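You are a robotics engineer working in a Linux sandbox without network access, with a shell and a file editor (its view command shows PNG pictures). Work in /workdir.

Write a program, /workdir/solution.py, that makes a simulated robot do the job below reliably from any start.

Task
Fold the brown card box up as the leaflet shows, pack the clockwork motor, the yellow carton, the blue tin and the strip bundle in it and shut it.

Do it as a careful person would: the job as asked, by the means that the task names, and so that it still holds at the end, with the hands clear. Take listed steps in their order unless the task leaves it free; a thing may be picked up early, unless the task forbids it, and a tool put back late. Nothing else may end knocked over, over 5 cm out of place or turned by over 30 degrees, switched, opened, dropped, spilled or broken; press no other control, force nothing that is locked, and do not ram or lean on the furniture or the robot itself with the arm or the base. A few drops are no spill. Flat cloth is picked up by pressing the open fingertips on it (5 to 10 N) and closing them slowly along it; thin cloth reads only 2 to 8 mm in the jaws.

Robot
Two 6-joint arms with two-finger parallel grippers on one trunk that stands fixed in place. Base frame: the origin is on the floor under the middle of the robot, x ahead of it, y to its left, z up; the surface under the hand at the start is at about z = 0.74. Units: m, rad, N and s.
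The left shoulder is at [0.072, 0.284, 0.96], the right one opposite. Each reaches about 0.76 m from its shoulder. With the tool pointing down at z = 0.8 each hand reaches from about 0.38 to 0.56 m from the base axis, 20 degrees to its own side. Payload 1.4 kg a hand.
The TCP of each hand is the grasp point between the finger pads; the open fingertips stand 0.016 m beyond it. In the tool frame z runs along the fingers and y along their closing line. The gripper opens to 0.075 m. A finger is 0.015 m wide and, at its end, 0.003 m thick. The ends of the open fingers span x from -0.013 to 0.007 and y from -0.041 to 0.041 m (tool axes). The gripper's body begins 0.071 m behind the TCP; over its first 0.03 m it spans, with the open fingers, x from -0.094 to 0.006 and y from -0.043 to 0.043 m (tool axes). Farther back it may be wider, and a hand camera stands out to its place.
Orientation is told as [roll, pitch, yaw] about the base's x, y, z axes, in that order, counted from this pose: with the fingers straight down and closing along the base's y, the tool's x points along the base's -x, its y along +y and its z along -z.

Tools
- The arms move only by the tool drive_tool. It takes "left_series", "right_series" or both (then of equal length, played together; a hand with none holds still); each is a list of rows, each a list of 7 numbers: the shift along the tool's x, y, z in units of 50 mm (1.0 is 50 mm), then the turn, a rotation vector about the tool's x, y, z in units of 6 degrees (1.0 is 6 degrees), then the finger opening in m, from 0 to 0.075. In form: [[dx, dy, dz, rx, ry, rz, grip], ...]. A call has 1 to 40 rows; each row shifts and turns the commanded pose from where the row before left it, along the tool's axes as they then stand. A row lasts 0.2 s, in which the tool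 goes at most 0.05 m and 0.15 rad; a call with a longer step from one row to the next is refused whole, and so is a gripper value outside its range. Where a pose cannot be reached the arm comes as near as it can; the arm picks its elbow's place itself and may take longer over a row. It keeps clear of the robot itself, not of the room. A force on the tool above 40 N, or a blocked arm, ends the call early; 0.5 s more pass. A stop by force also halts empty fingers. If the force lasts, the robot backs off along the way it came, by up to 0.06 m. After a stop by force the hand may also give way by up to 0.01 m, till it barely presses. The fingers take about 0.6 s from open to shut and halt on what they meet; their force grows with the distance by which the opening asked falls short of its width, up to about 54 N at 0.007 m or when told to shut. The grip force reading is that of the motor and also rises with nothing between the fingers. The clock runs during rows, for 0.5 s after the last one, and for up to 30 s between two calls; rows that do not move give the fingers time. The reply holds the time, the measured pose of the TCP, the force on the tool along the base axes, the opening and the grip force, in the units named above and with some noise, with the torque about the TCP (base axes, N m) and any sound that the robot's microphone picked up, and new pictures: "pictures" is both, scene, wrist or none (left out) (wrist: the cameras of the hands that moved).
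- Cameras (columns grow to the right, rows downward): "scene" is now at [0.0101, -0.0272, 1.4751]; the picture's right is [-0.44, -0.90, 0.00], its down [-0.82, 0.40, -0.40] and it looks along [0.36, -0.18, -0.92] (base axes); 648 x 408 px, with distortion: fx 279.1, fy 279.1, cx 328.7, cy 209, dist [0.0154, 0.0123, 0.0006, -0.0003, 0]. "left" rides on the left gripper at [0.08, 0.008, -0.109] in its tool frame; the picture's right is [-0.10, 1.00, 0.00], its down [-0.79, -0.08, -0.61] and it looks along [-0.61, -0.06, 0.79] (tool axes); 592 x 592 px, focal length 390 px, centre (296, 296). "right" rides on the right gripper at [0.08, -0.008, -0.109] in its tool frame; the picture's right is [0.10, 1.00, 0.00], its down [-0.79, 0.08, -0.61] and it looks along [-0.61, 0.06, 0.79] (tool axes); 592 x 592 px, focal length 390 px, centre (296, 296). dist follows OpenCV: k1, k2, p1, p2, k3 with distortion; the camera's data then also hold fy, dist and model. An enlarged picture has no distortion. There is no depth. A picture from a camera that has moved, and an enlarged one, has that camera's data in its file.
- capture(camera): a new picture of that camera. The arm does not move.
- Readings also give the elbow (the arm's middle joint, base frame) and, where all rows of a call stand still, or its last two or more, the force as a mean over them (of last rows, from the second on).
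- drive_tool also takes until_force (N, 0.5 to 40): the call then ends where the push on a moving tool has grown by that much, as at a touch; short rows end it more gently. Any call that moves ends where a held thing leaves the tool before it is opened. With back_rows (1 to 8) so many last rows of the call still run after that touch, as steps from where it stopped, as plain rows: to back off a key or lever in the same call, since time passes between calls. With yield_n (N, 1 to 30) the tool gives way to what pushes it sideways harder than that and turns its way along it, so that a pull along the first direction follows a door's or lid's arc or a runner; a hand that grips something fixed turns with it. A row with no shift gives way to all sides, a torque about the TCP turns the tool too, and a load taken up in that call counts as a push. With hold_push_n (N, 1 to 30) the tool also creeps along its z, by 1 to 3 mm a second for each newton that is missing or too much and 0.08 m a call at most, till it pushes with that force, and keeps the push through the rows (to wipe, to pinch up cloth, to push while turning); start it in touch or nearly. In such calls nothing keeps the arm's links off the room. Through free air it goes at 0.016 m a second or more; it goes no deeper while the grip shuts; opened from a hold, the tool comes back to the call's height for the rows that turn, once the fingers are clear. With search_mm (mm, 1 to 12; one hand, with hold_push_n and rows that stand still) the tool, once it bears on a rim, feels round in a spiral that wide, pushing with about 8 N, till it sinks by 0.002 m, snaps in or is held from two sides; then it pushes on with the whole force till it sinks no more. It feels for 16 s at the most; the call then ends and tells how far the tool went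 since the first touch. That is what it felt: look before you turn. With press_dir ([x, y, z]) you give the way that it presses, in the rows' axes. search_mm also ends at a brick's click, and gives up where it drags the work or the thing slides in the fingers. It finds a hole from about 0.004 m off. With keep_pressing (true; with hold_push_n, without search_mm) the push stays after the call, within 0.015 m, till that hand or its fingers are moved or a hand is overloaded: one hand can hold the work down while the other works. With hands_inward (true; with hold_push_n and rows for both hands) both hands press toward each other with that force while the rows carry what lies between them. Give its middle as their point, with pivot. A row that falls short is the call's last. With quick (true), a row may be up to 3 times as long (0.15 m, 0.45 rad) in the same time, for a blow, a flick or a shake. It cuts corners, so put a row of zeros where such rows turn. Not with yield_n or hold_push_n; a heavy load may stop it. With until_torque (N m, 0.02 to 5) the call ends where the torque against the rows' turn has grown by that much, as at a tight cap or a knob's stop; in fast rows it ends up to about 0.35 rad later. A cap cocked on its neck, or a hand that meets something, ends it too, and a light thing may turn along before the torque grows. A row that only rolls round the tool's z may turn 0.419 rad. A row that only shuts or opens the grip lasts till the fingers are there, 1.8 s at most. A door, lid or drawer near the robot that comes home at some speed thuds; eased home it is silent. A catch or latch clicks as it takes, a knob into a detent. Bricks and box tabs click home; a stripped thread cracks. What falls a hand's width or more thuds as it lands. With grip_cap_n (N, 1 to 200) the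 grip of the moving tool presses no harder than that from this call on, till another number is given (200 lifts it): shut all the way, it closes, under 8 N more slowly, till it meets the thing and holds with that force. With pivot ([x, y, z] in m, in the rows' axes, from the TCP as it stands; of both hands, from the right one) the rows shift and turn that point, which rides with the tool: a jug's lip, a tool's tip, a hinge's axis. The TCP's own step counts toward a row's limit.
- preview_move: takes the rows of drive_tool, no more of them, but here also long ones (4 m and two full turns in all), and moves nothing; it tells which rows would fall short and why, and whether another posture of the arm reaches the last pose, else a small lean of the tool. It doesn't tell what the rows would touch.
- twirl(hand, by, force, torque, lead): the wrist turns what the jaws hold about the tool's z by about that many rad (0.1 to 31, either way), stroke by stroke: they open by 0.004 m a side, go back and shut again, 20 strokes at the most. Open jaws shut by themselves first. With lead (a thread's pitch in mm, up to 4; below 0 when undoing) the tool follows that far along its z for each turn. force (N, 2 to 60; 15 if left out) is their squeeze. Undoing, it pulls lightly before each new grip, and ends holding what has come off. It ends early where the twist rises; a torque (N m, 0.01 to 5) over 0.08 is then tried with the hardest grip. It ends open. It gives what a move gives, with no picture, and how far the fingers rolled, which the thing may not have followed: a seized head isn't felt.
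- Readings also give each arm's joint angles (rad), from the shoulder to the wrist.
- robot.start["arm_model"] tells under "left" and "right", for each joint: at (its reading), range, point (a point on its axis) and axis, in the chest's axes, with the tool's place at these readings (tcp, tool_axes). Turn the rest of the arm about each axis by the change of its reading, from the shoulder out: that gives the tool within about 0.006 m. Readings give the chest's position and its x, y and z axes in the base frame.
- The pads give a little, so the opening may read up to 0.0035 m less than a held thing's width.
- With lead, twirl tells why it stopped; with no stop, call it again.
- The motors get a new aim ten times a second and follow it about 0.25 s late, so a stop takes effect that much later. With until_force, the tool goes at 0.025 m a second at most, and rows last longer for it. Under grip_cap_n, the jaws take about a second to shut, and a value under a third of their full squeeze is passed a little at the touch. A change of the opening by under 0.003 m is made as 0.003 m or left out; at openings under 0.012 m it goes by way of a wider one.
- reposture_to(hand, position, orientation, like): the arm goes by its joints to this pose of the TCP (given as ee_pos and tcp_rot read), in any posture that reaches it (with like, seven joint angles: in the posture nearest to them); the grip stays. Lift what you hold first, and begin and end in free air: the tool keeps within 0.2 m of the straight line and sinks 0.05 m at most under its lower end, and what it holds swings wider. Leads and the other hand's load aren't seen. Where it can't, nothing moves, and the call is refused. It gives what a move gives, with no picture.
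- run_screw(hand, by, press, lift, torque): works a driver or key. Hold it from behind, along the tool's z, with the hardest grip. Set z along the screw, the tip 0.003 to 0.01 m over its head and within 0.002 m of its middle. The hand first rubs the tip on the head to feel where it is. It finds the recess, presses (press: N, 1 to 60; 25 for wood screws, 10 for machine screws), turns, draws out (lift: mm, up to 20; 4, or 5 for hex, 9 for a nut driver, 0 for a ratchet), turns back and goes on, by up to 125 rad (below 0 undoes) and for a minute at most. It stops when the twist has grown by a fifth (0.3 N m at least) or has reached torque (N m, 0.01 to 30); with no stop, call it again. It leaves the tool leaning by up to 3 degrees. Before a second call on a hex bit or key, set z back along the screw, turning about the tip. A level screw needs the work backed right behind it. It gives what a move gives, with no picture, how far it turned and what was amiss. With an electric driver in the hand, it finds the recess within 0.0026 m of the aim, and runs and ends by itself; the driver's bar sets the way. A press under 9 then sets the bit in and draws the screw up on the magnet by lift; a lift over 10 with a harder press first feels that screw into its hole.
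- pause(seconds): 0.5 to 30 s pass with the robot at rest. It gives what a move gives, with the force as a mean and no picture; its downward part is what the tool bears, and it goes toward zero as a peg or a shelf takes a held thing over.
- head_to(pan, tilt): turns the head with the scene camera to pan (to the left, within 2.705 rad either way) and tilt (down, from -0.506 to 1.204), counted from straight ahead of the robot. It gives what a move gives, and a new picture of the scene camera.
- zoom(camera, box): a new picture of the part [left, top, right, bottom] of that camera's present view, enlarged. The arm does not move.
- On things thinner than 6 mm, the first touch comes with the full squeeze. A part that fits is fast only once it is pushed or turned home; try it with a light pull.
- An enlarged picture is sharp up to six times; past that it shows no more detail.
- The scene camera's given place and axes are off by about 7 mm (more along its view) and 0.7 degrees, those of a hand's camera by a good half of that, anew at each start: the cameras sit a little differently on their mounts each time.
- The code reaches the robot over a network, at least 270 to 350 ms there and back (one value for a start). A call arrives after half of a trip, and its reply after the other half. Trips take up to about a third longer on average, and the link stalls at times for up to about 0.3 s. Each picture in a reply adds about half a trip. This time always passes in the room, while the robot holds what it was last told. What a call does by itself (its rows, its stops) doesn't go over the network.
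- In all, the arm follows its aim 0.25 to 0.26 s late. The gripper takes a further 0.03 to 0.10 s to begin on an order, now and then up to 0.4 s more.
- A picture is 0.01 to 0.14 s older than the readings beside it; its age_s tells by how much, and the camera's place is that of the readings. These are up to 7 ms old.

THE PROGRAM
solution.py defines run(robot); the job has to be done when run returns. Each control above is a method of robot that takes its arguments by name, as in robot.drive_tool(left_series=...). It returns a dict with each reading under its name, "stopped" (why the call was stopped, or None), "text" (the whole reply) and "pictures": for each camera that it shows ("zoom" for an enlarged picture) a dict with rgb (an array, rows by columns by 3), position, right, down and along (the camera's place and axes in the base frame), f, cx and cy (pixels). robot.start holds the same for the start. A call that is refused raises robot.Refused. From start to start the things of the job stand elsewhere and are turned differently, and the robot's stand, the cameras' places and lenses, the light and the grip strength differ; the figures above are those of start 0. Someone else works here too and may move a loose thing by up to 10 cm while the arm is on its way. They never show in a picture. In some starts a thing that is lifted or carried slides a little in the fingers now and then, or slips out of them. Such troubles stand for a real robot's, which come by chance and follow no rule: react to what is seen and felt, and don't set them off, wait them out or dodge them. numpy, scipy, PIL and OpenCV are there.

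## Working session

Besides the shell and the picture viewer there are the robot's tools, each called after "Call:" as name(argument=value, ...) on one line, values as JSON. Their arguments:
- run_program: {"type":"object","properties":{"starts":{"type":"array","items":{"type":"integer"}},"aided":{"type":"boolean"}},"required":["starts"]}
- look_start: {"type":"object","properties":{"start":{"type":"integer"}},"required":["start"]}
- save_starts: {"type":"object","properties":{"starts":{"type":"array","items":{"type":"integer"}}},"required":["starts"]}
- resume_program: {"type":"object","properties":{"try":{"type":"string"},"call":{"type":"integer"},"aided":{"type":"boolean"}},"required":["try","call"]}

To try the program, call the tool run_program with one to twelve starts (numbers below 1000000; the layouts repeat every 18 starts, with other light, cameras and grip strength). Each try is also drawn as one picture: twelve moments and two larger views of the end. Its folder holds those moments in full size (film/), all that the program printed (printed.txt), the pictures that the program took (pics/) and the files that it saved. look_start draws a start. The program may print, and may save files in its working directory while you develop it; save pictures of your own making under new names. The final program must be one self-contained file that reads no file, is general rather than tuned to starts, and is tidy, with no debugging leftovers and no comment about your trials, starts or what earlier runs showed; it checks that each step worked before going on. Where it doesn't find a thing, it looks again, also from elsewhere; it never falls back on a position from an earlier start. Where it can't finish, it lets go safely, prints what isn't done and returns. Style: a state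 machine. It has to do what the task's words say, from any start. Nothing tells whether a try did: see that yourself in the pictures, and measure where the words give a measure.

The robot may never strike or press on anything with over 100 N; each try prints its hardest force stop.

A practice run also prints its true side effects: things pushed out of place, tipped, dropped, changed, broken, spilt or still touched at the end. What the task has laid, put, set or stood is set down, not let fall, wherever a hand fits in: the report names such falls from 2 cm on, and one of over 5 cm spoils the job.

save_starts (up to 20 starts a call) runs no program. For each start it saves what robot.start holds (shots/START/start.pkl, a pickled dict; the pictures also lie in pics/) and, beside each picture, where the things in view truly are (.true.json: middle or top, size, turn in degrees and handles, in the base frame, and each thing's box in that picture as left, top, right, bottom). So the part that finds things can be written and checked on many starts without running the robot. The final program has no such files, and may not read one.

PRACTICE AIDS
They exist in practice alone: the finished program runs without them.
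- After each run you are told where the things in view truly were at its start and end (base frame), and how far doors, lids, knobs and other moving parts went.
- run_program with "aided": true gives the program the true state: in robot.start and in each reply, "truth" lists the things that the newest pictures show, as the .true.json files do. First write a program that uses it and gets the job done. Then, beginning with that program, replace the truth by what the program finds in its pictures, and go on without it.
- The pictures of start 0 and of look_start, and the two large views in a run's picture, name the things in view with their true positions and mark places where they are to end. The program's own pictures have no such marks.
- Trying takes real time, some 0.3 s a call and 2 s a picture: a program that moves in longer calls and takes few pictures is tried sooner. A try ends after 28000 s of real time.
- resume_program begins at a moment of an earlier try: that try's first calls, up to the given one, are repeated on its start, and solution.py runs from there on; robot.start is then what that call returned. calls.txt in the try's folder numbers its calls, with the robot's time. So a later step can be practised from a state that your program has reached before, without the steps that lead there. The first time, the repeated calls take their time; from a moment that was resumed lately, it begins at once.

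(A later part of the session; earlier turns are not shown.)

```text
truly, parts that move: brown card box right front ear turns from 90 (shut) to 0 (open) degrees: -0 at the start, -28 to 153.7 on the way, 89.6 at the end; brown card box wall top turns from 90 (shut) to 0 (open) degrees: -0 at the start, -0.1 to 96.7 on the way, 86.2 at the end; brown card box front wall turns from 90 (shut) to 0 (open) degrees: -0 at the start, -0 to 90.6 on the way, 89.5 at the end; brown card box inner wall turns from 90 (shut) to 0 (open) degrees: -0 at the start, -0 to 102.3 on the way, 93.1 at the end; brown card box lid turns from 90 (shut) to 0 (open) degrees: 0 at the start, -1.1 to 94.3 on the way, 94.3 at the end; brown card box right lid wing turns from 90 (shut) to 0 (open) degrees: 0 at the start, 0 to 153.8 on the way, 91.6 at the end; brown card box back wall turns from 90 (shut) to 0 (open) degrees: -0 at the start, -0 to 90.5 on the way, 87.7 at the end; brown card box right back ear turns from 90 (shut) to 0 (open) degrees: 0 at the start, -28 to 154.2 on the way, 90.1 at the end
fold the near front ear: a move was cut short: stopped in row 10 (left hand): the force on the tool passed its limit at 40 N (the readings are from after the stop); the commanded pose is now the measured one
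The box is folded, packed and shut.

start 135: the program ran to its end; ended at 1260 s after 542 calls; force stops 0; side effects: none; picture: runs/101_start135/film.png
truly, at the start (base frame, m): brown card box middle [0.414, -0.032, 0.741], turned 142.0 degrees; clockwork motor middle [0.542, -0.395, 0.751], turned -101.0 degrees; brown card box inside top [0.413, -0.033, 0.743], turned 142.0 degrees; yellow carton middle [0.356, 0.219, 0.751], turned 70.0 degrees; blue tin middle [0.267, 0.185, 0.751], turned 165.0 degrees; strip bundle middle [0.323, -0.539, 0.748], turned 106.0 degrees; brown card box right side middle [0.32, 0.041, 0.741], turned to 0.0 degrees (shut 90.0, open 0.0); brown card box right back ear middle [0.254, -0.044, 0.741], turned to 0.0 degrees (shut 90.0, open 0.0); brown card box right front ear middle [0.386, 0.126, 0.741], turned to -0.0 degrees (shut 90.0, open 0.0); brown card box back wall middle [0.347, -0.118, 0.741], turned to -0.0 degrees (shut 90.0, open 0.0); brown card box right lid wing middle [0.196, -0.137, 0.741], turned to 0.0 degrees (shut 90.0, open 0.0); brown card box front wall middle [0.481, 0.054, 0.741], turned to -0.0 degrees (shut 90.0, open 0.0); brown card box wall top middle [0.5, 0.079, 0.741], turned to -0.0 degrees (shut 90.0, open 0.0); brown card box inner wall middle [0.518, 0.103, 0.741], turned to -0.0 degrees (shut 90.0, open 0.0); brown card box lid middle [0.283, -0.201, 0.741], turned to 0.0 degrees (shut 90.0, open 0.0); brown card box left side middle [0.508, -0.105, 0.741], turned to -0.0 degrees (shut 90.0, open 0.0)
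truly, at the end (base frame, m): brown card box middle [0.433, 0.054, 0.741], turned 169.0 degrees; clockwork motor middle [0.391, 0.025, 0.754], turned 170.0 degrees; brown card box inside top [0.433, 0.052, 0.743], turned 169.0 degrees; yellow carton middle [0.466, 0.01, 0.754], turned 169.0 degrees; blue tin middle [0.408, 0.089, 0.754], turned -140.0 degrees; strip bundle middle [0.459, 0.08, 0.751], turned 30.0 degrees; brown card box wall top middle [0.448, 0.131, 0.797], turned to 86.3 degrees (shut 90.0, open 0.0); brown card box front wall middle [0.448, 0.134, 0.769], turned to 89.5 degrees (shut 90.0, open 0.0); brown card box inner wall middle [0.447, 0.127, 0.77], turned to 92.9 degrees (shut 90.0, open 0.0); brown card box lid flap middle [0.446, 0.123, 0.769], turned to 86.1 degrees (shut 90.0, open 0.0); brown card box right side middle [0.343, 0.071, 0.769], turned to 89.7 degrees (shut 90.0, open 0.0); brown card box right lid wing middle [0.347, 0.066, 0.773], turned to 92.2 degrees (shut 90.0, open 0.0); brown card box lid middle [0.432, 0.047, 0.794], turned to 93.7 degrees (shut 90.0, open 0.0)
truly, parts that move: brown card box right side turns from 90 (shut) to 0 (open) degrees: 0 at the start, 0 to 146.9 on the way, 89.7 at the end; brown card box right back ear turns from 90 (shut) to 0 (open) degrees: 0 at the start, -27.9 to 152.1 on the way, 90 at the end; brown card box right front ear turns from 90 (shut) to 0 (open) degrees: -0 at the start, -27.9 to 152.2 on the way, 89.6 at the end; brown card box back wall turns from 90 (shut) to 0 (open) degrees: -0 at the start, -0.5 to 90.5 on the way, 87.8 at the end; brown card box right lid wing turns from 90 (shut) to 0 (open) degrees: 0 at the start, 0 to 154.9 on the way, 92.2 at the end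; brown card box front wall turns from 90 (shut) to 0 (open) degrees: -0 at the start, -0 to 90.6 on the way, 89.5 at the end; brown card box wall top turns from 90 (shut) to 0 (open) degrees: -0 at the start, -0.1 to 97 on the way, 86.3 at the end; brown card box inner wall turns from 90 (shut) to 0 (open) degrees: -0 at the start, -0 to 106.1 on the way, 92.9 at the end
pack the strip bundle: the fingers do not get down beside the strip bundle
pack the strip bundle: the fingers do not get down beside the strip bundle
The box is folded, packed and shut.

start 136: the program ran to its end; ended at 1234 s after 509 calls; force stops 0; side effects: none; picture: runs/101_start136/film.png
truly, at the start (base frame, m): brown card box middle [0.378, -0.038, 0.741], turned 150.0 degrees; clockwork motor middle [0.601, -0.448, 0.751], turned 62.0 degrees; brown card box inside top [0.377, -0.04, 0.743], turned 150.0 degrees; yellow carton middle [0.556, 0.203, 0.751], turned 27.0 degrees; blue tin middle [0.401, 0.221, 0.751], turned 126.0 degrees; strip bundle middle [0.484, -0.512, 0.748], turned -113.0 degrees; brown card box right side middle [0.274, 0.021, 0.741], turned to 0.0 degrees (shut 90.0, open 0.0); brown card box right front ear middle [0.328, 0.114, 0.741], turned to -0.0 degrees (shut 90.0, open 0.0); brown card box right back ear middle [0.221, -0.073, 0.741], turned to 0.0 degrees (shut 90.0, open 0.0); brown card box front wall middle [0.432, 0.057, 0.741], turned to -0.0 degrees (shut 90.0, open 0.0); brown card box wall top middle [0.447, 0.084, 0.741], turned to -0.0 degrees (shut 90.0, open 0.0); brown card box lid flap middle [0.224, -0.31, 0.741], turned to 0.0 degrees (shut 90.0, open 0.0); brown card box inner wall middle [0.462, 0.11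, 0.741], turned to -0.0 degrees (shut 90.0, open 0.0); brown card box back wall middle [0.324, -0.133, 0.741], turned to -0.0 degrees (shut 90.0, open 0.0); brown card box left lid wing middle [0.365, -0.28, 0.741], turned to 0.0 degrees (shut 90.0, open 0.0); brown card box right lid wing middle [0.177, -0.173, 0.741], turned to 0.0 degrees (shut 90.0, open 0.0)
truly, at the end (base frame, m): brown card box middle [0.434, 0.045, 0.741], turned 170.0 degrees; blue tin middle [0.47, 0.073, 0.754], turned -115.0 degrees; brown card box wall top middle [0.448, 0.123, 0.797], turned to 84.1 degrees (shut 90.0, open 0.0); brown card box front wall middle [0.448, 0.126, 0.769], turned to 89.5 degrees (shut 90.0, open 0.0); brown card box inner wall middle [0.447, 0.119, 0.77], turned to 95.1 degrees (shut 90.0, open 0.0); brown card box lid flap middle [0.446, 0.114, 0.767], turned to 85.3 degrees (shut 90.0, open 0.0); brown card box right side middle [0.344, 0.06, 0.769], turned to 89.7 degrees (shut 90.0, open 0.0); brown card box right lid wing middle [0.349, 0.055, 0.772], turned to 91.8 degrees (shut 90.0, open 0.0); brown card box lid middle [0.433, 0.038, 0.793], turned to 94.5 degrees (shut 90.0, open 0.0)
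truly, parts that move: brown card box right side turns from 90 (shut) to 0 (open) degrees: 0 at the start, 0 to 147.1 on the way, 89.7 at the end; brown card box right front ear turns from 90 (shut) to 0 (open) degrees: -0 at the start, -28.3 to 153.7 on the way, 89.6 at the end; brown card box right back ear turns from 90 (shut) to 0 (open) degrees: 0 at the start, -28.3 to 158.3 on the way, 90.9 at the end; brown card box front wall turns from 90 (shut) to 0 (open) degrees: -0 at the start, -0 to 90.6 on the way, 89.5 at the end; brown card box wall top turns from 90 (shut) to 0 (open) degrees: -0 at the start, -0 to 96.9 on the way, 84.1 at the end; brown card box lid flap turns from 90 (shut) to 0 (open) degrees: 0 at the start, -17.6 to 133.8 on the way, 85.3 at the end; brown card box inner wall turns from 90 (shut) to 0 (open) degrees: -0 at the start, -0 to 110.4 on the way, 95.1 at the end; brown card box back wall turns from 90 (shut) to 0 (open) degrees: -0 at the start, -0 to 90.5 on the way, 87.9 at the end
The box is folded, packed and shut.

start 139: the program ran to its end; ended at 1321 s after 543 calls; force stops 0; side effects: none; picture: runs/101_start139/film.png
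truly, at the start (base frame, m): brown card box middle [0.294, 0.02, 0.741], turned -167.0 degrees; clockwork motor middle [0.274, -0.438, 0.751], turned -30.0 degrees; brown card box inside top [0.294, 0.019, 0.743], turned -167.0 degrees; yellow carton middle [0.433, 0.264, 0.751], turned -171.0 degrees; blue tin middle [0.311, 0.328, 0.751], turned 4.0 degrees; brown card box front wall middle [0.268, 0.127, 0.741], turned to -0.0 degrees (shut 90.0, open 0.0); brown card box left side middle [0.41, 0.048, 0.741], turned to 0.0 degrees (shut 90.0, open 0.0); brown card box wall top middle [0.261, 0.157, 0.741], turned to -0.0 degrees (shut 90.0, open 0.0); brown card box left front ear middle [0.385, 0.152, 0.741], turned to -0.0 degrees (shut 90.0, open 0.0); brown card box inner wall middle [0.254, 0.186, 0.741], turned to -0.0 degrees (shut 90.0, open 0.0); brown card box lid middle [0.343, -0.187, 0.741], turned to 0.0 degrees (shut 90.0, open 0.0); brown card box back wall middle [0.319, -0.086, 0.741], turned to -0.0 degrees (shut 90.0, open 0.0); brown card box lid flap middle [0.366, -0.284, 0.741], turned to 0.0 degrees (shut 90.0, open 0.0); brown card box right side middle [0.178, -0.007, 0.741], turned to 0.0 degrees (shut 90.0, open 0.0); brown card box right lid wing middle [0.239, -0.216, 0.741], turned to 0.0 degrees (shut 90.0, open 0.0); brown card box left back ear middle [0.434, -0.057, 0.741], turned to 0.0 degrees (shut 90.0, open 0.0)
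truly, at the end (base frame, m): blue tin middle [0.439, 0.097, 0.754], turned -178.0 degrees; brown card box wall top middle [0.415, 0.147, 0.797], turned to 83.3 degrees (shut 90.0, open 0.0); brown card box front wall middle [0.416, 0.15, 0.769], turned to 89.5 degrees (shut 90.0, open 0.0); brown card box inner wall middle [0.414, 0.143, 0.77], turned to 95.9 degrees (shut 90.0, open 0.0); brown card box lid flap middle [0.414, 0.139, 0.767], turned to 85.2 degrees (shut 90.0, open 0.0); brown card box right side middle [0.311, 0.085, 0.769], turned to 89.7 degrees (shut 90.0, open 0.0); brown card box right lid wing middle [0.316, 0.08, 0.772], turned to 91.9 degrees (shut 90.0, open 0.0); brown card box lid middle [0.4, 0.062, 0.793], turned to 94.6 degrees (shut 90.0, open 0.0); brown card box left lid wing middle [0.486, 0.05, 0.772], turned to 92.5 degrees (shut 90.0, open 0.0); brown card box left side middle [0.492, 0.054, 0.769], turned to 89.7 degrees (shut 90.0, open 0.0)
truly, parts that move: brown card box front wall turns from 90 (shut) to 0 (open) degrees: -0 at the start, -0.8 to 90.6 on the way, 89.5 at the end; brown card box left side turns from 90 (shut) to 0 (open) degrees: 0 at the start, 0 to 145 on the way, 89.7 at the end; brown card box wall top turns from 90 (shut) to 0 (open) degrees: -0 at the start, -0 to 97.3 on the way, 83.3 at the end; brown card box left front ear turns from 90 (shut) to 0 (open) degrees: -0 at the start, -23.6 to 159.1 on the way, 89.6 at the end; brown card box inner wall turns from 90 (shut) to 0 (open) degrees: -0 at the start, -0 to 110.2 on the way, 95.9 at the end; brown card box lid turns from 90 (shut) to 0 (open) degrees: 0 at the start, -1.9 to 94.6 on the way, 94.6 at the end; brown card box back wall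 turns from 90 (shut) to 0 (open) degrees: -0 at the start, -0 to 90.5 on the way, 87.9 at the end; brown card box lid flap turns from 90 (shut) to 0 (open) degrees: 0 at the start, -17.2 to 134.8 on the way, 85.2 at the end
The box is folded, packed and shut.

start 140: the program ran to its end; ended at 1417 s after 585 calls; force stops 0; side effects: none; picture: runs/101_start140/film.png
truly, at the start (base frame, m): brown card box middle [0.501, -0.092, 0.741], turned 151.0 degrees; clockwork motor middle [0.66, -0.449, 0.751], turned 59.0 degrees; brown card box inside top [0.5, -0.093, 0.743], turned 151.0 degrees; yellow carton middle [0.641, 0.14, 0.751], turned 89.0 degrees; blue tin middle [0.492, 0.21, 0.751], turned -102.0 degrees; strip bundle middle [0.483, -0.524, 0.748], turned 1.0 degrees; brown card box lid middle [0.397, -0.278, 0.741], turned to 0.0 degrees (shut 90.0, open 0.0); brown card box lid flap middle [0.348, -0.364, 0.741], turned to 0.0 degrees (shut 90.0, open 0.0); brown card box right lid wing middle [0.301, -0.228, 0.741], turned to 0.0 degrees (shut 90.0, open 0.0); brown card box left lid wing middle [0.489, -0.334, 0.741], turned to 0.0 degrees (shut 90.0, open 0.0); brown card box back wall middle [0.448, -0.187, 0.741], turned to -0.0 degrees (shut 90.0, open 0.0); brown card box right back ear middle [0.345, -0.127, 0.741], turned to 0.0 degrees (shut 90.0, open 0.0); brown card box left back ear middle [0.552, -0.244, 0.741], turned to 0.0 degrees (shut 90.0, open 0.0); brown card box right side middle [0.397, -0.033, 0.741], turned to 0.0 degrees (shut 90.0, open 0.0); brown card box right front ear middle [0.45, 0.06, 0.741], turned to -0.0 degrees (shut 90.0, open 0.0); brown card box left side middle [0.605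, -0.15, 0.741], turned to -0.0 degrees (shut 90.0, open 0.0)
truly, at the end (base frame, m): brown card box middle [0.435, 0.045, 0.741], turned 170.0 degrees; clockwork motor middle [0.389, 0.019, 0.754], turned -9.0 degrees; brown card box inside top [0.435, 0.043, 0.743], turned 170.0 degrees; yellow carton middle [0.468, 0.01, 0.754], turned -10.0 degrees; blue tin middle [0.41, 0.08, 0.754], turned 107.0 degrees; strip bundle middle [0.467, 0.078, 0.751], turned -41.0 degrees; brown card box right front ear middle [0.388, 0.133, 0.769], turned to 89.6 degrees (shut 90.0, open 0.0); brown card box wall top middle [0.449, 0.122, 0.797], turned to 86.3 degrees (shut 90.0, open 0.0); brown card box front wall middle [0.45, 0.125, 0.769], turned to 89.5 degrees (shut 90.0, open 0.0); brown card box inner wall middle [0.449, 0.118, 0.77], turned to 93.0 degrees (shut 90.0, open 0.0); brown card box lid flap middle [0.448, 0.114, 0.767], turned to 85.6 degrees (shut 90.0, open 0.0); brown card box right side middle [0.345, 0.061, 0.769], turned to 89.7 degrees (shut 90.0, open 0.0); brown card box right lid wing middle [0.349, 0.056, 0.772], turned to 91.8 degrees (shut 90.0, open 0.0); brown card box lid middle [0.434, 0.038, 0.793], turned to 94.3 degrees (shut 90.0, open 0.0); brown card box right back ear middle [0.36, -0.02, 0.769], turned to 91.0 degrees (shut 90.0, open 0.0); brown card box left lid wing middle [0.519, 0.025, 0.772], turned to 92.3 degrees (shut 90.0, open 0.0)
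truly, parts that move: brown card box lid turns from 90 (shut) to 0 (open) degrees: 0 at the start, -0.1 to 94.4 on the way, 94.3 at the end; brown card box lid flap turns from 90 (shut) to 0 (open) degrees: 0 at the start, -17.9 to 133 on the way, 85.6 at the end; brown card box right lid wing turns from 90 (shut) to 0 (open) degrees: 0 at the start, 0 to 154.3 on the way, 91.8 at the end; brown card box left lid wing turns from 90 (shut) to 0 (open) degrees: 0 at the start, -0.5 to 154.9 on the way, 92.3 at the end; brown card box back wall turns from 90 (shut) to 0 (open) degrees: -0 at the start, -0.7 to 90.5 on the way, 87.9 at the end; brown card box right back ear turns from 90 (shut) to 0 (open) degrees: 0 at the start, -30.9 to 161.4 on the way, 91 at the end; brown card box left back ear turns from 90 (shut) to 0 (open) degrees: 0 at the start, -28.4 to 164.9 on the way, 94.7 at the end; brown card box right side turns from 90 (shut) to 0 (open) degrees: 0 at the start, 0 to 147.8 on the way, 89.7 at the end
pack the clockwork motor: the jaws did not get the clockwork motor
pack the clockwork motor: a move was cut short: stopped in row 12 (right hand): the held thing left the tool; the commanded pose is now the measured one
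pack the clockwork motor: a move was cut short: stopped in row 4 (right hand): the held thing left the tool; the commanded pose is now the measured one
The box is folded, packed and shut.

start 142: the program ran to its end; ended at 1305 s after 542 calls; force stops 0; side effects: none; picture: runs/101_start142/film.png
truly, at the start (base frame, m): brown card box middle [0.267, -0.003, 0.741], turned -161.0 degrees; clockwork motor middle [0.311, -0.465, 0.751], turned -18.0 degrees; brown card box inside top [0.267, -0.005, 0.743], turned -161.0 degrees; yellow carton middle [0.507, 0.234, 0.751], turned -34.0 degrees; blue tin middle [0.284, 0.291, 0.751], turned 38.0 degrees; strip bundle middle [0.198, -0.368, 0.748], turned -123.0 degrees; brown card box lid middle [0.338, -0.204, 0.741], turned to 0.0 degrees (shut 90.0, open 0.0); brown card box lid flap middle [0.37, -0.298, 0.741], turned to 0.0 degrees (shut 90.0, open 0.0); brown card box right lid wing middle [0.237, -0.243, 0.741], turned to 0.0 degrees (shut 90.0, open 0.0); brown card box back wall middle [0.303, -0.106, 0.741], turned to -0.0 degrees (shut 90.0, open 0.0); brown card box left lid wing middle [0.441, -0.172, 0.741], turned to 0.0 degrees (shut 90.0, open 0.0); brown card box right back ear middle [0.19, -0.144, 0.741], turned to 0.0 degrees (shut 90.0, open 0.0); brown card box front wall middle [0.231, 0.1, 0.741], turned to -0.0 degrees (shut 90.0, open 0.0); brown card box wall top middle [0.22, 0.129, 0.741], turned to -0.0 degrees (shut 90.0, open 0.0); brown card box left side middle [0.379, 0.037, 0.741], turned to 0.0 degrees (shut 90.0, open 0.0); brown card box left front ear middle [0.343, 0.138, 0.741], turned to -0.0 degrees (shut 90.0, open 0.0)
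truly, at the end (base frame, m): brown card box middle [0.431, 0.042, 0.741], turned 170.0 degrees; clockwork motor middle [0.392, 0.017, 0.754], turned -11.0 degrees; blue tin middle [0.406, 0.077, 0.754], turned -14.0 degrees; brown card box wall top middle [0.445, 0.12, 0.797], turned to 86.6 degrees (shut 90.0, open 0.0); brown card box front wall middle [0.446, 0.123, 0.769], turned to 89.5 degrees (shut 90.0, open 0.0); brown card box inner wall middle [0.444, 0.116, 0.77], turned to 92.6 degrees (shut 90.0, open 0.0); brown card box lid flap middle [0.444, 0.111, 0.767], turned to 85.2 degrees (shut 90.0, open 0.0); brown card box right side middle [0.341, 0.059, 0.769], turned to 89.7 degrees (shut 90.0, open 0.0); brown card box right lid wing middle [0.345, 0.053, 0.772], turned to 91.8 degrees (shut 90.0, open 0.0); brown card box lid middle [0.43, 0.035, 0.793], turned to 94.6 degrees (shut 90.0, open 0.0)
truly, parts that move: brown card box lid turns from 90 (shut) to 0 (open) degrees: 0 at the start, 0 to 94.6 on the way, 94.6 at the end; brown card box lid flap turns from 90 (shut) to 0 (open) degrees: 0 at the start, -18.8 to 133.1 on the way, 85.2 at the end; brown card box right lid wing turns from 90 (shut) to 0 (open) degrees: 0 at the start, 0 to 154.3 on the way, 91.8 at the end; brown card box back wall turns from 90 (shut) to 0 (open) degrees: -0 at the start, -0.9 to 90.5 on the way, 87.9 at the end; brown card box left lid wing turns from 90 (shut) to 0 (open) degrees: 0 at the start, 0 to 155.3 on the way, 92.3 at the end; brown card box right back ear turns from 90 (shut) to 0 (open) degrees: 0 at the start, -27.9 to 153.4 on the way, 90 at the end; brown card box front wall turns from 90 (shut) to 0 (open) degrees: -0 at the start, -0 to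 90.7 on the way, 89.5 at the end; brown card box wall top turns from 90 (shut) to 0 (open) degrees: -0 at the start, -0.1 to 97.2 on the way, 86.6 at the end
The box is folded, packed and shut.

start 143: the program ran to its end; ended at 1183 s after 506 calls; force stops 0; side effects: none; picture: runs/101_start143/film.png
truly, at the start (base frame, m): brown card box middle [0.355, -0.109, 0.741], turned -173.0 degrees; clockwork motor middle [0.417, -0.52, 0.751], turned -170.0 degrees; brown card box inside top [0.356, -0.111, 0.743], turned -173.0 degrees; yellow carton middle [0.272, 0.186, 0.751], turned 138.0 degrees; blue tin middle [0.462, 0.231, 0.751], turned -73.0 degrees; strip bundle middle [0.245, -0.503, 0.748], turned 33.0 degrees; brown card box right front ear middle [0.224, -0.018, 0.741], turned to -0.0 degrees (shut 90.0, open 0.0); brown card box front wall middle [0.341, -0.001, 0.741], turned to -0.0 degrees (shut 90.0, open 0.0); brown card box wall top middle [0.338, 0.03, 0.741], turned to -0.0 degrees (shut 90.0, open 0.0); brown card box inner wall middle [0.334, 0.06, 0.741], turned to -0.0 degrees (shut 90.0, open 0.0); brown card box right side middle [0.237, -0.124, 0.741], turned to -0.0 degrees (shut 90.0, open 0.0); brown card box right back ear middle [0.251, -0.231, 0.741], turned to 0.0 degrees (shut 90.0, open 0.0); brown card box back wall middle [0.369, -0.218, 0.741], turned to -0.0 degrees (shut 90.0, open 0.0); brown card box right lid wing middle [0.276, -0.338, 0.741], turned to 0.0 degrees (shut 90.0, open 0.0); brown card box lid middle [0.383, -0.321, 0.741], turned to 0.0 degrees (shut 90.0, open 0.0); brown card box left front ear middle [0.46, 0.013, 0.741], turned to -0.0 degrees (shut 90.0, open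 0.0)
truly, at the end (base frame, m): brown card box middle [0.432, 0.038, 0.741], turned 170.0 degrees; blue tin middle [0.471, 0.061, 0.754], turned 152.0 degrees; brown card box wall top middle [0.446, 0.115, 0.797], turned to 83.5 degrees (shut 90.0, open 0.0); brown card box front wall middle [0.447, 0.118, 0.769], turned to 89.5 degrees (shut 90.0, open 0.0); brown card box inner wall middle [0.445, 0.111, 0.77], turned to 95.7 degrees (shut 90.0, open 0.0); brown card box lid flap middle [0.444, 0.107, 0.767], turned to 85.3 degrees (shut 90.0, open 0.0); brown card box right side middle [0.342, 0.055, 0.769], turned to 89.7 degrees (shut 90.0, open 0.0); brown card box right lid wing middle [0.346, 0.049, 0.772], turned to 91.8 degrees (shut 90.0, open 0.0); brown card box lid middle [0.43, 0.031, 0.793], turned to 94.5 degrees (shut 90.0, open 0.0)
truly, parts that move: brown card box right front ear turns from 90 (shut) to 0 (open) degrees: -0 at the start, -40 to 155.4 on the way, 89.6 at the end; brown card box front wall turns from 90 (shut) to 0 (open) degrees: -0 at the start, -0 to 90.5 on the way, 89.5 at the end; brown card box wall top turns from 90 (shut) to 0 (open) degrees: -0 at the start, -0.1 to 97.2 on the way, 83.5 at the end; brown card box inner wall turns from 90 (shut) to 0 (open) degrees: -0 at the start, -0 to 109.1 on the way, 95.7 at the end; brown card box right side turns from 90 (shut) to 0 (open) degrees: -0 at the start, -0 to 150.1 on the way, 89.7 at the end; brown card box right back ear turns from 90 (shut) to 0 (open) degrees: 0 at the start, -40 to 156.9 on the way, 90.1 at the end; brown card box back wall turns from 90 (shut) to 0 (open) degrees: -0 at the start, -0 to 90.5 on the way, 87.8 at the end; brown card box right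 lid wing turns from 90 (shut) to 0 (open) degrees: 0 at the start, 0 to 154.3 on the way, 91.8 at the end
The box is folded, packed and shut.
```

```bash
cd /workdir && cp -r prog prog_101 2>/dev/null; cp solution.py solution_101.py; ls; ls runs | tail -15; cat runs/101_start126/printed.txt; ls runs/101_start126; tail -40 runs/101_start126/calls.txt | cut -c1-200
```

```text
__pycache__
cache
ck.py
dry.py
dry.sh
e2.py
ed.py
fails.sh
last.sh
lib.py
mk.sh
mk2.sh
mont.py
old
pics
prog
prog_068
prog_077
prog_084
prog_092
prog_094
prog_101
runs
shots
solution.py
solution_094.py
solution_101.py
src
st.sh
start0
sumlog.py
t1.py
t2.py
t3.py
t4.py
t5.py
t6.py
t7.py
t8.py
t9.py
t_cut.py
t_ear.py
t_lie.py
t_place.py
098_start121
099_start121
100_start121
101_start126
101_start128
101_start130
101_start132
101_start133
101_start134
101_start135
101_start136
101_start139
101_start140
101_start142
101_start143
pack the clockwork motor: a move was cut short: stopped in row 4 (right hand): the held thing left the tool; the commanded pose is now the measured one
Not done: pack the clockwork motor, pack the yellow carton, pack the blue tin, pack the strip bundle, tuck in the near back ear, tuck in the far back ear, shut the lid, press the lid home.
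calls.txt
film
film.png
pics
printed.txt
solution.py
546 1310.0 s drive_tool
547 1310.3 s capture
548 1314.5 s drive_tool
549 1315.5 s reposture_to
550 1318.7 s drive_tool
551 1319.0 s capture
552 1322.0 s drive_tool
553 1322.3 s capture
554 1325.4 s drive_tool
555 1326.5 s reposture_to
556 1333.4 s drive_tool
557 1333.7 s capture
558 1339.7 s drive_tool
559 1340.0 s capture
560 1342.6 s drive_tool
561 1347.2 s drive_tool
562 1348.8 s drive_tool
563 1351.8 s drive_tool
564 1353.5 s drive_tool
565 1355.1 s drive_tool
566 1356.7 s drive_tool
567 1358.4 s drive_tool
568 1362.6 s drive_tool
569 1363.7 s reposture_to
570 1364.0 s zoom
571 1366.0 s capture
572 1369.4 s drive_tool
573 1369.7 s capture
574 1373.3 s drive_tool
575 1374.3 s reposture_to
576 1378.3 s drive_tool
577 1378.6 s capture
578 1382.9 s drive_tool
579 1384.0 s reposture_to
580 1387.3 s drive_tool
581 1387.6 s capture
582 1390.7 s drive_tool
583 1391.0 s capture
584 1394.0 s drive_tool
585 1395.0 s reposture_to
```

```bash
cd /workdir && wc -l prog/* && cat prog/8_run.py
```

```text
   165 prog/1_kin.py
    97 prog/2_box.py
   285 prog/3_see.py
   123 prog/4_fit.py
   265 prog/5_arm.py
   268 prog/6_plan.py
   908 prog/7_steps.py
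   116 prog/8_run.py
   162 prog/dev.py
  2389 total
# ---------------------------------------------------------------- the state machine

State = namedtuple('State', 'reached act then')
MOST_TRIES = 5


def folded_to(crease, least, *groups):
    """A check that a crease stands at this angle or more. It asks a little less after each completed try."""
    return lambda rig, tries: look(rig, *groups)[crease] >= least - 4 * max(tries - 1, 0)


def done_once(rig, tries):
    if rig.box is not None:
        look(rig)
    return tries > 0


def inner_wall_is_down(rig, tries):
    angles = look(rig, FRONT_RANGES, {'inner': INNER_RANGE})
    return tries > 0 and angles['front'] > 80


def back_wall_is_creased(rig, tries):
    angles = look(rig, LID_RANGES)
    return tries > 0 and angles['back'] + angles['lid'] > 44 - 4 * tries


def is_packed(name, rig, tries):
    """A thing is packed when it lies in the tray, out of the way of wings and flap. One that has fallen in is set down anew if it can be."""
    look(rig, LID_RANGES)
    thing = find_thing(rig, name)
    was_set_down = tries > 0 or rig.begun['pack the ' + name] > 3
    return was_set_down and tray_room(rig.box.local(thing.rim())) > -4 * max(tries, 1)


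def lid_is_down(rig, tries):
    angles = look(rig, LID_RANGES)
    return angles['back'] > 80 and angles['back'] + angles['lid'] > 167


def lid_is_home(rig, tries):
    if not lid_is_down(rig, tries):
        raise Failed('the lid has sprung open', 'shut the lid')
    return tries > 0


def wing_is_up(wing, rig, tries):
    return folded_to(wing, 87, LID_RANGES, {wing: WING_RANGE})(rig, tries) and tries > 0


def make_states():
    sides = ({'near': (0, 89)}, {'far': (0, 89)})
    steps = [('survey', done_once, survey),
             ('raise the near side', folded_to('near', 45, *sides), raise_near_side)]
    for side in ('far', 'near'):
        ears = [{f'{side} {end} ear': EAR_RANGE} for end in ('front', 'back')]
        steps += [(f'crease the {side} side', folded_to(side, 79, *ears, *sides), partial(crease_side, side=side))]
    for side in ('near', 'far'):
        ear = side + ' front ear'
        steps += [('fold the ' + ear, folded_to(ear, 79, {side: SIDE_RANGE, ear: EAR_RANGE}), partial(fold_front_ear, side=side))]
    steps += [(f'right the {side} side', done_once, partial(right_side, side=side)) for side in ('far', 'near')]
    steps += [('raise the front wall', folded_to('front', 30, {'front': (0, 92), 'top': (0, 60)}), raise_front_wall),
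              ('fold the inner wall', inner_wall_is_down, fold_inner_wall), ('press the tabs home', done_once, press_tabs)]
    for side in ('near', 'far'):
        ear = side + ' back ear'
        steps += [('fold the ' + ear, folded_to(ear, 80, {ear: EAR_RANGE}), partial(fold_back_ear, side=side))]
    steps += [('raise the back wall', back_wall_is_creased, raise_back_wall)]
    for side in ('near', 'far'):
        wing = side + ' wing'
        steps += [('fold the ' + wing, partial(wing_is_up, wing), partial(fold_wing, side=side))]
    steps += [('fold the flap', folded_to('flap', 55, LID_RANGES, {'flap': FLAP_RANGE}), fold_flap),
              ('place the tray', done_once, place_tray)]
    steps += [('pack the ' + name, partial(is_packed, name), partial(pack, name=name)) for name in SIZES]
    for side in ('near', 'far'):
        ear = side + ' back ear'
        steps += [('tuck in the ' + ear, folded_to(ear, 83, {ear: (50, 102)}), partial(tuck_ear_in, side=side))]
    steps += [('shut the lid', lid_is_down, shut_lid), ('press the lid home', lid_is_home, press_lid)]
    following = [step[0] for step in steps[1:]] + [None]
    return {name: State(reached, act, then) for (name, reached, act), then in zip(steps, following)}


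STATES = make_states()


def work(rig, name):
    """Each state looks whether its aim is reached: if so the next one follows, if not it acts and looks again."""
    names, begun, completed = list(STATES), rig.begun, Counter()
    while name is not None:
        state = STATES[name]
        try:
            if state.reached(rig, completed[name]):
                name = state.then
            elif begun[name] >= MOST_TRIES:
                break
            else:
                state.act(rig)
                begun[name] += 1
                completed[name] += 1
        except (Failed, rig.robot.Refused) as trouble:
            print(f'{name}: {trouble}')
            let_go(rig)
            begun[name] += 1
            if begun[name] > MOST_TRIES:
                break
            if getattr(trouble, 'redo', None):
                for earlier in names[names.index(trouble.redo):names.index(name) + 1]:
                    completed[earlier] = 0
                name = trouble.redo
    if name is None:
        print('The box is folded, packed and shut.')
    else:
        print('Not done: ' + ', '.join(names[names.index(name):]) + '.')


def run(robot):
    work(Rig(robot), 'survey')
```

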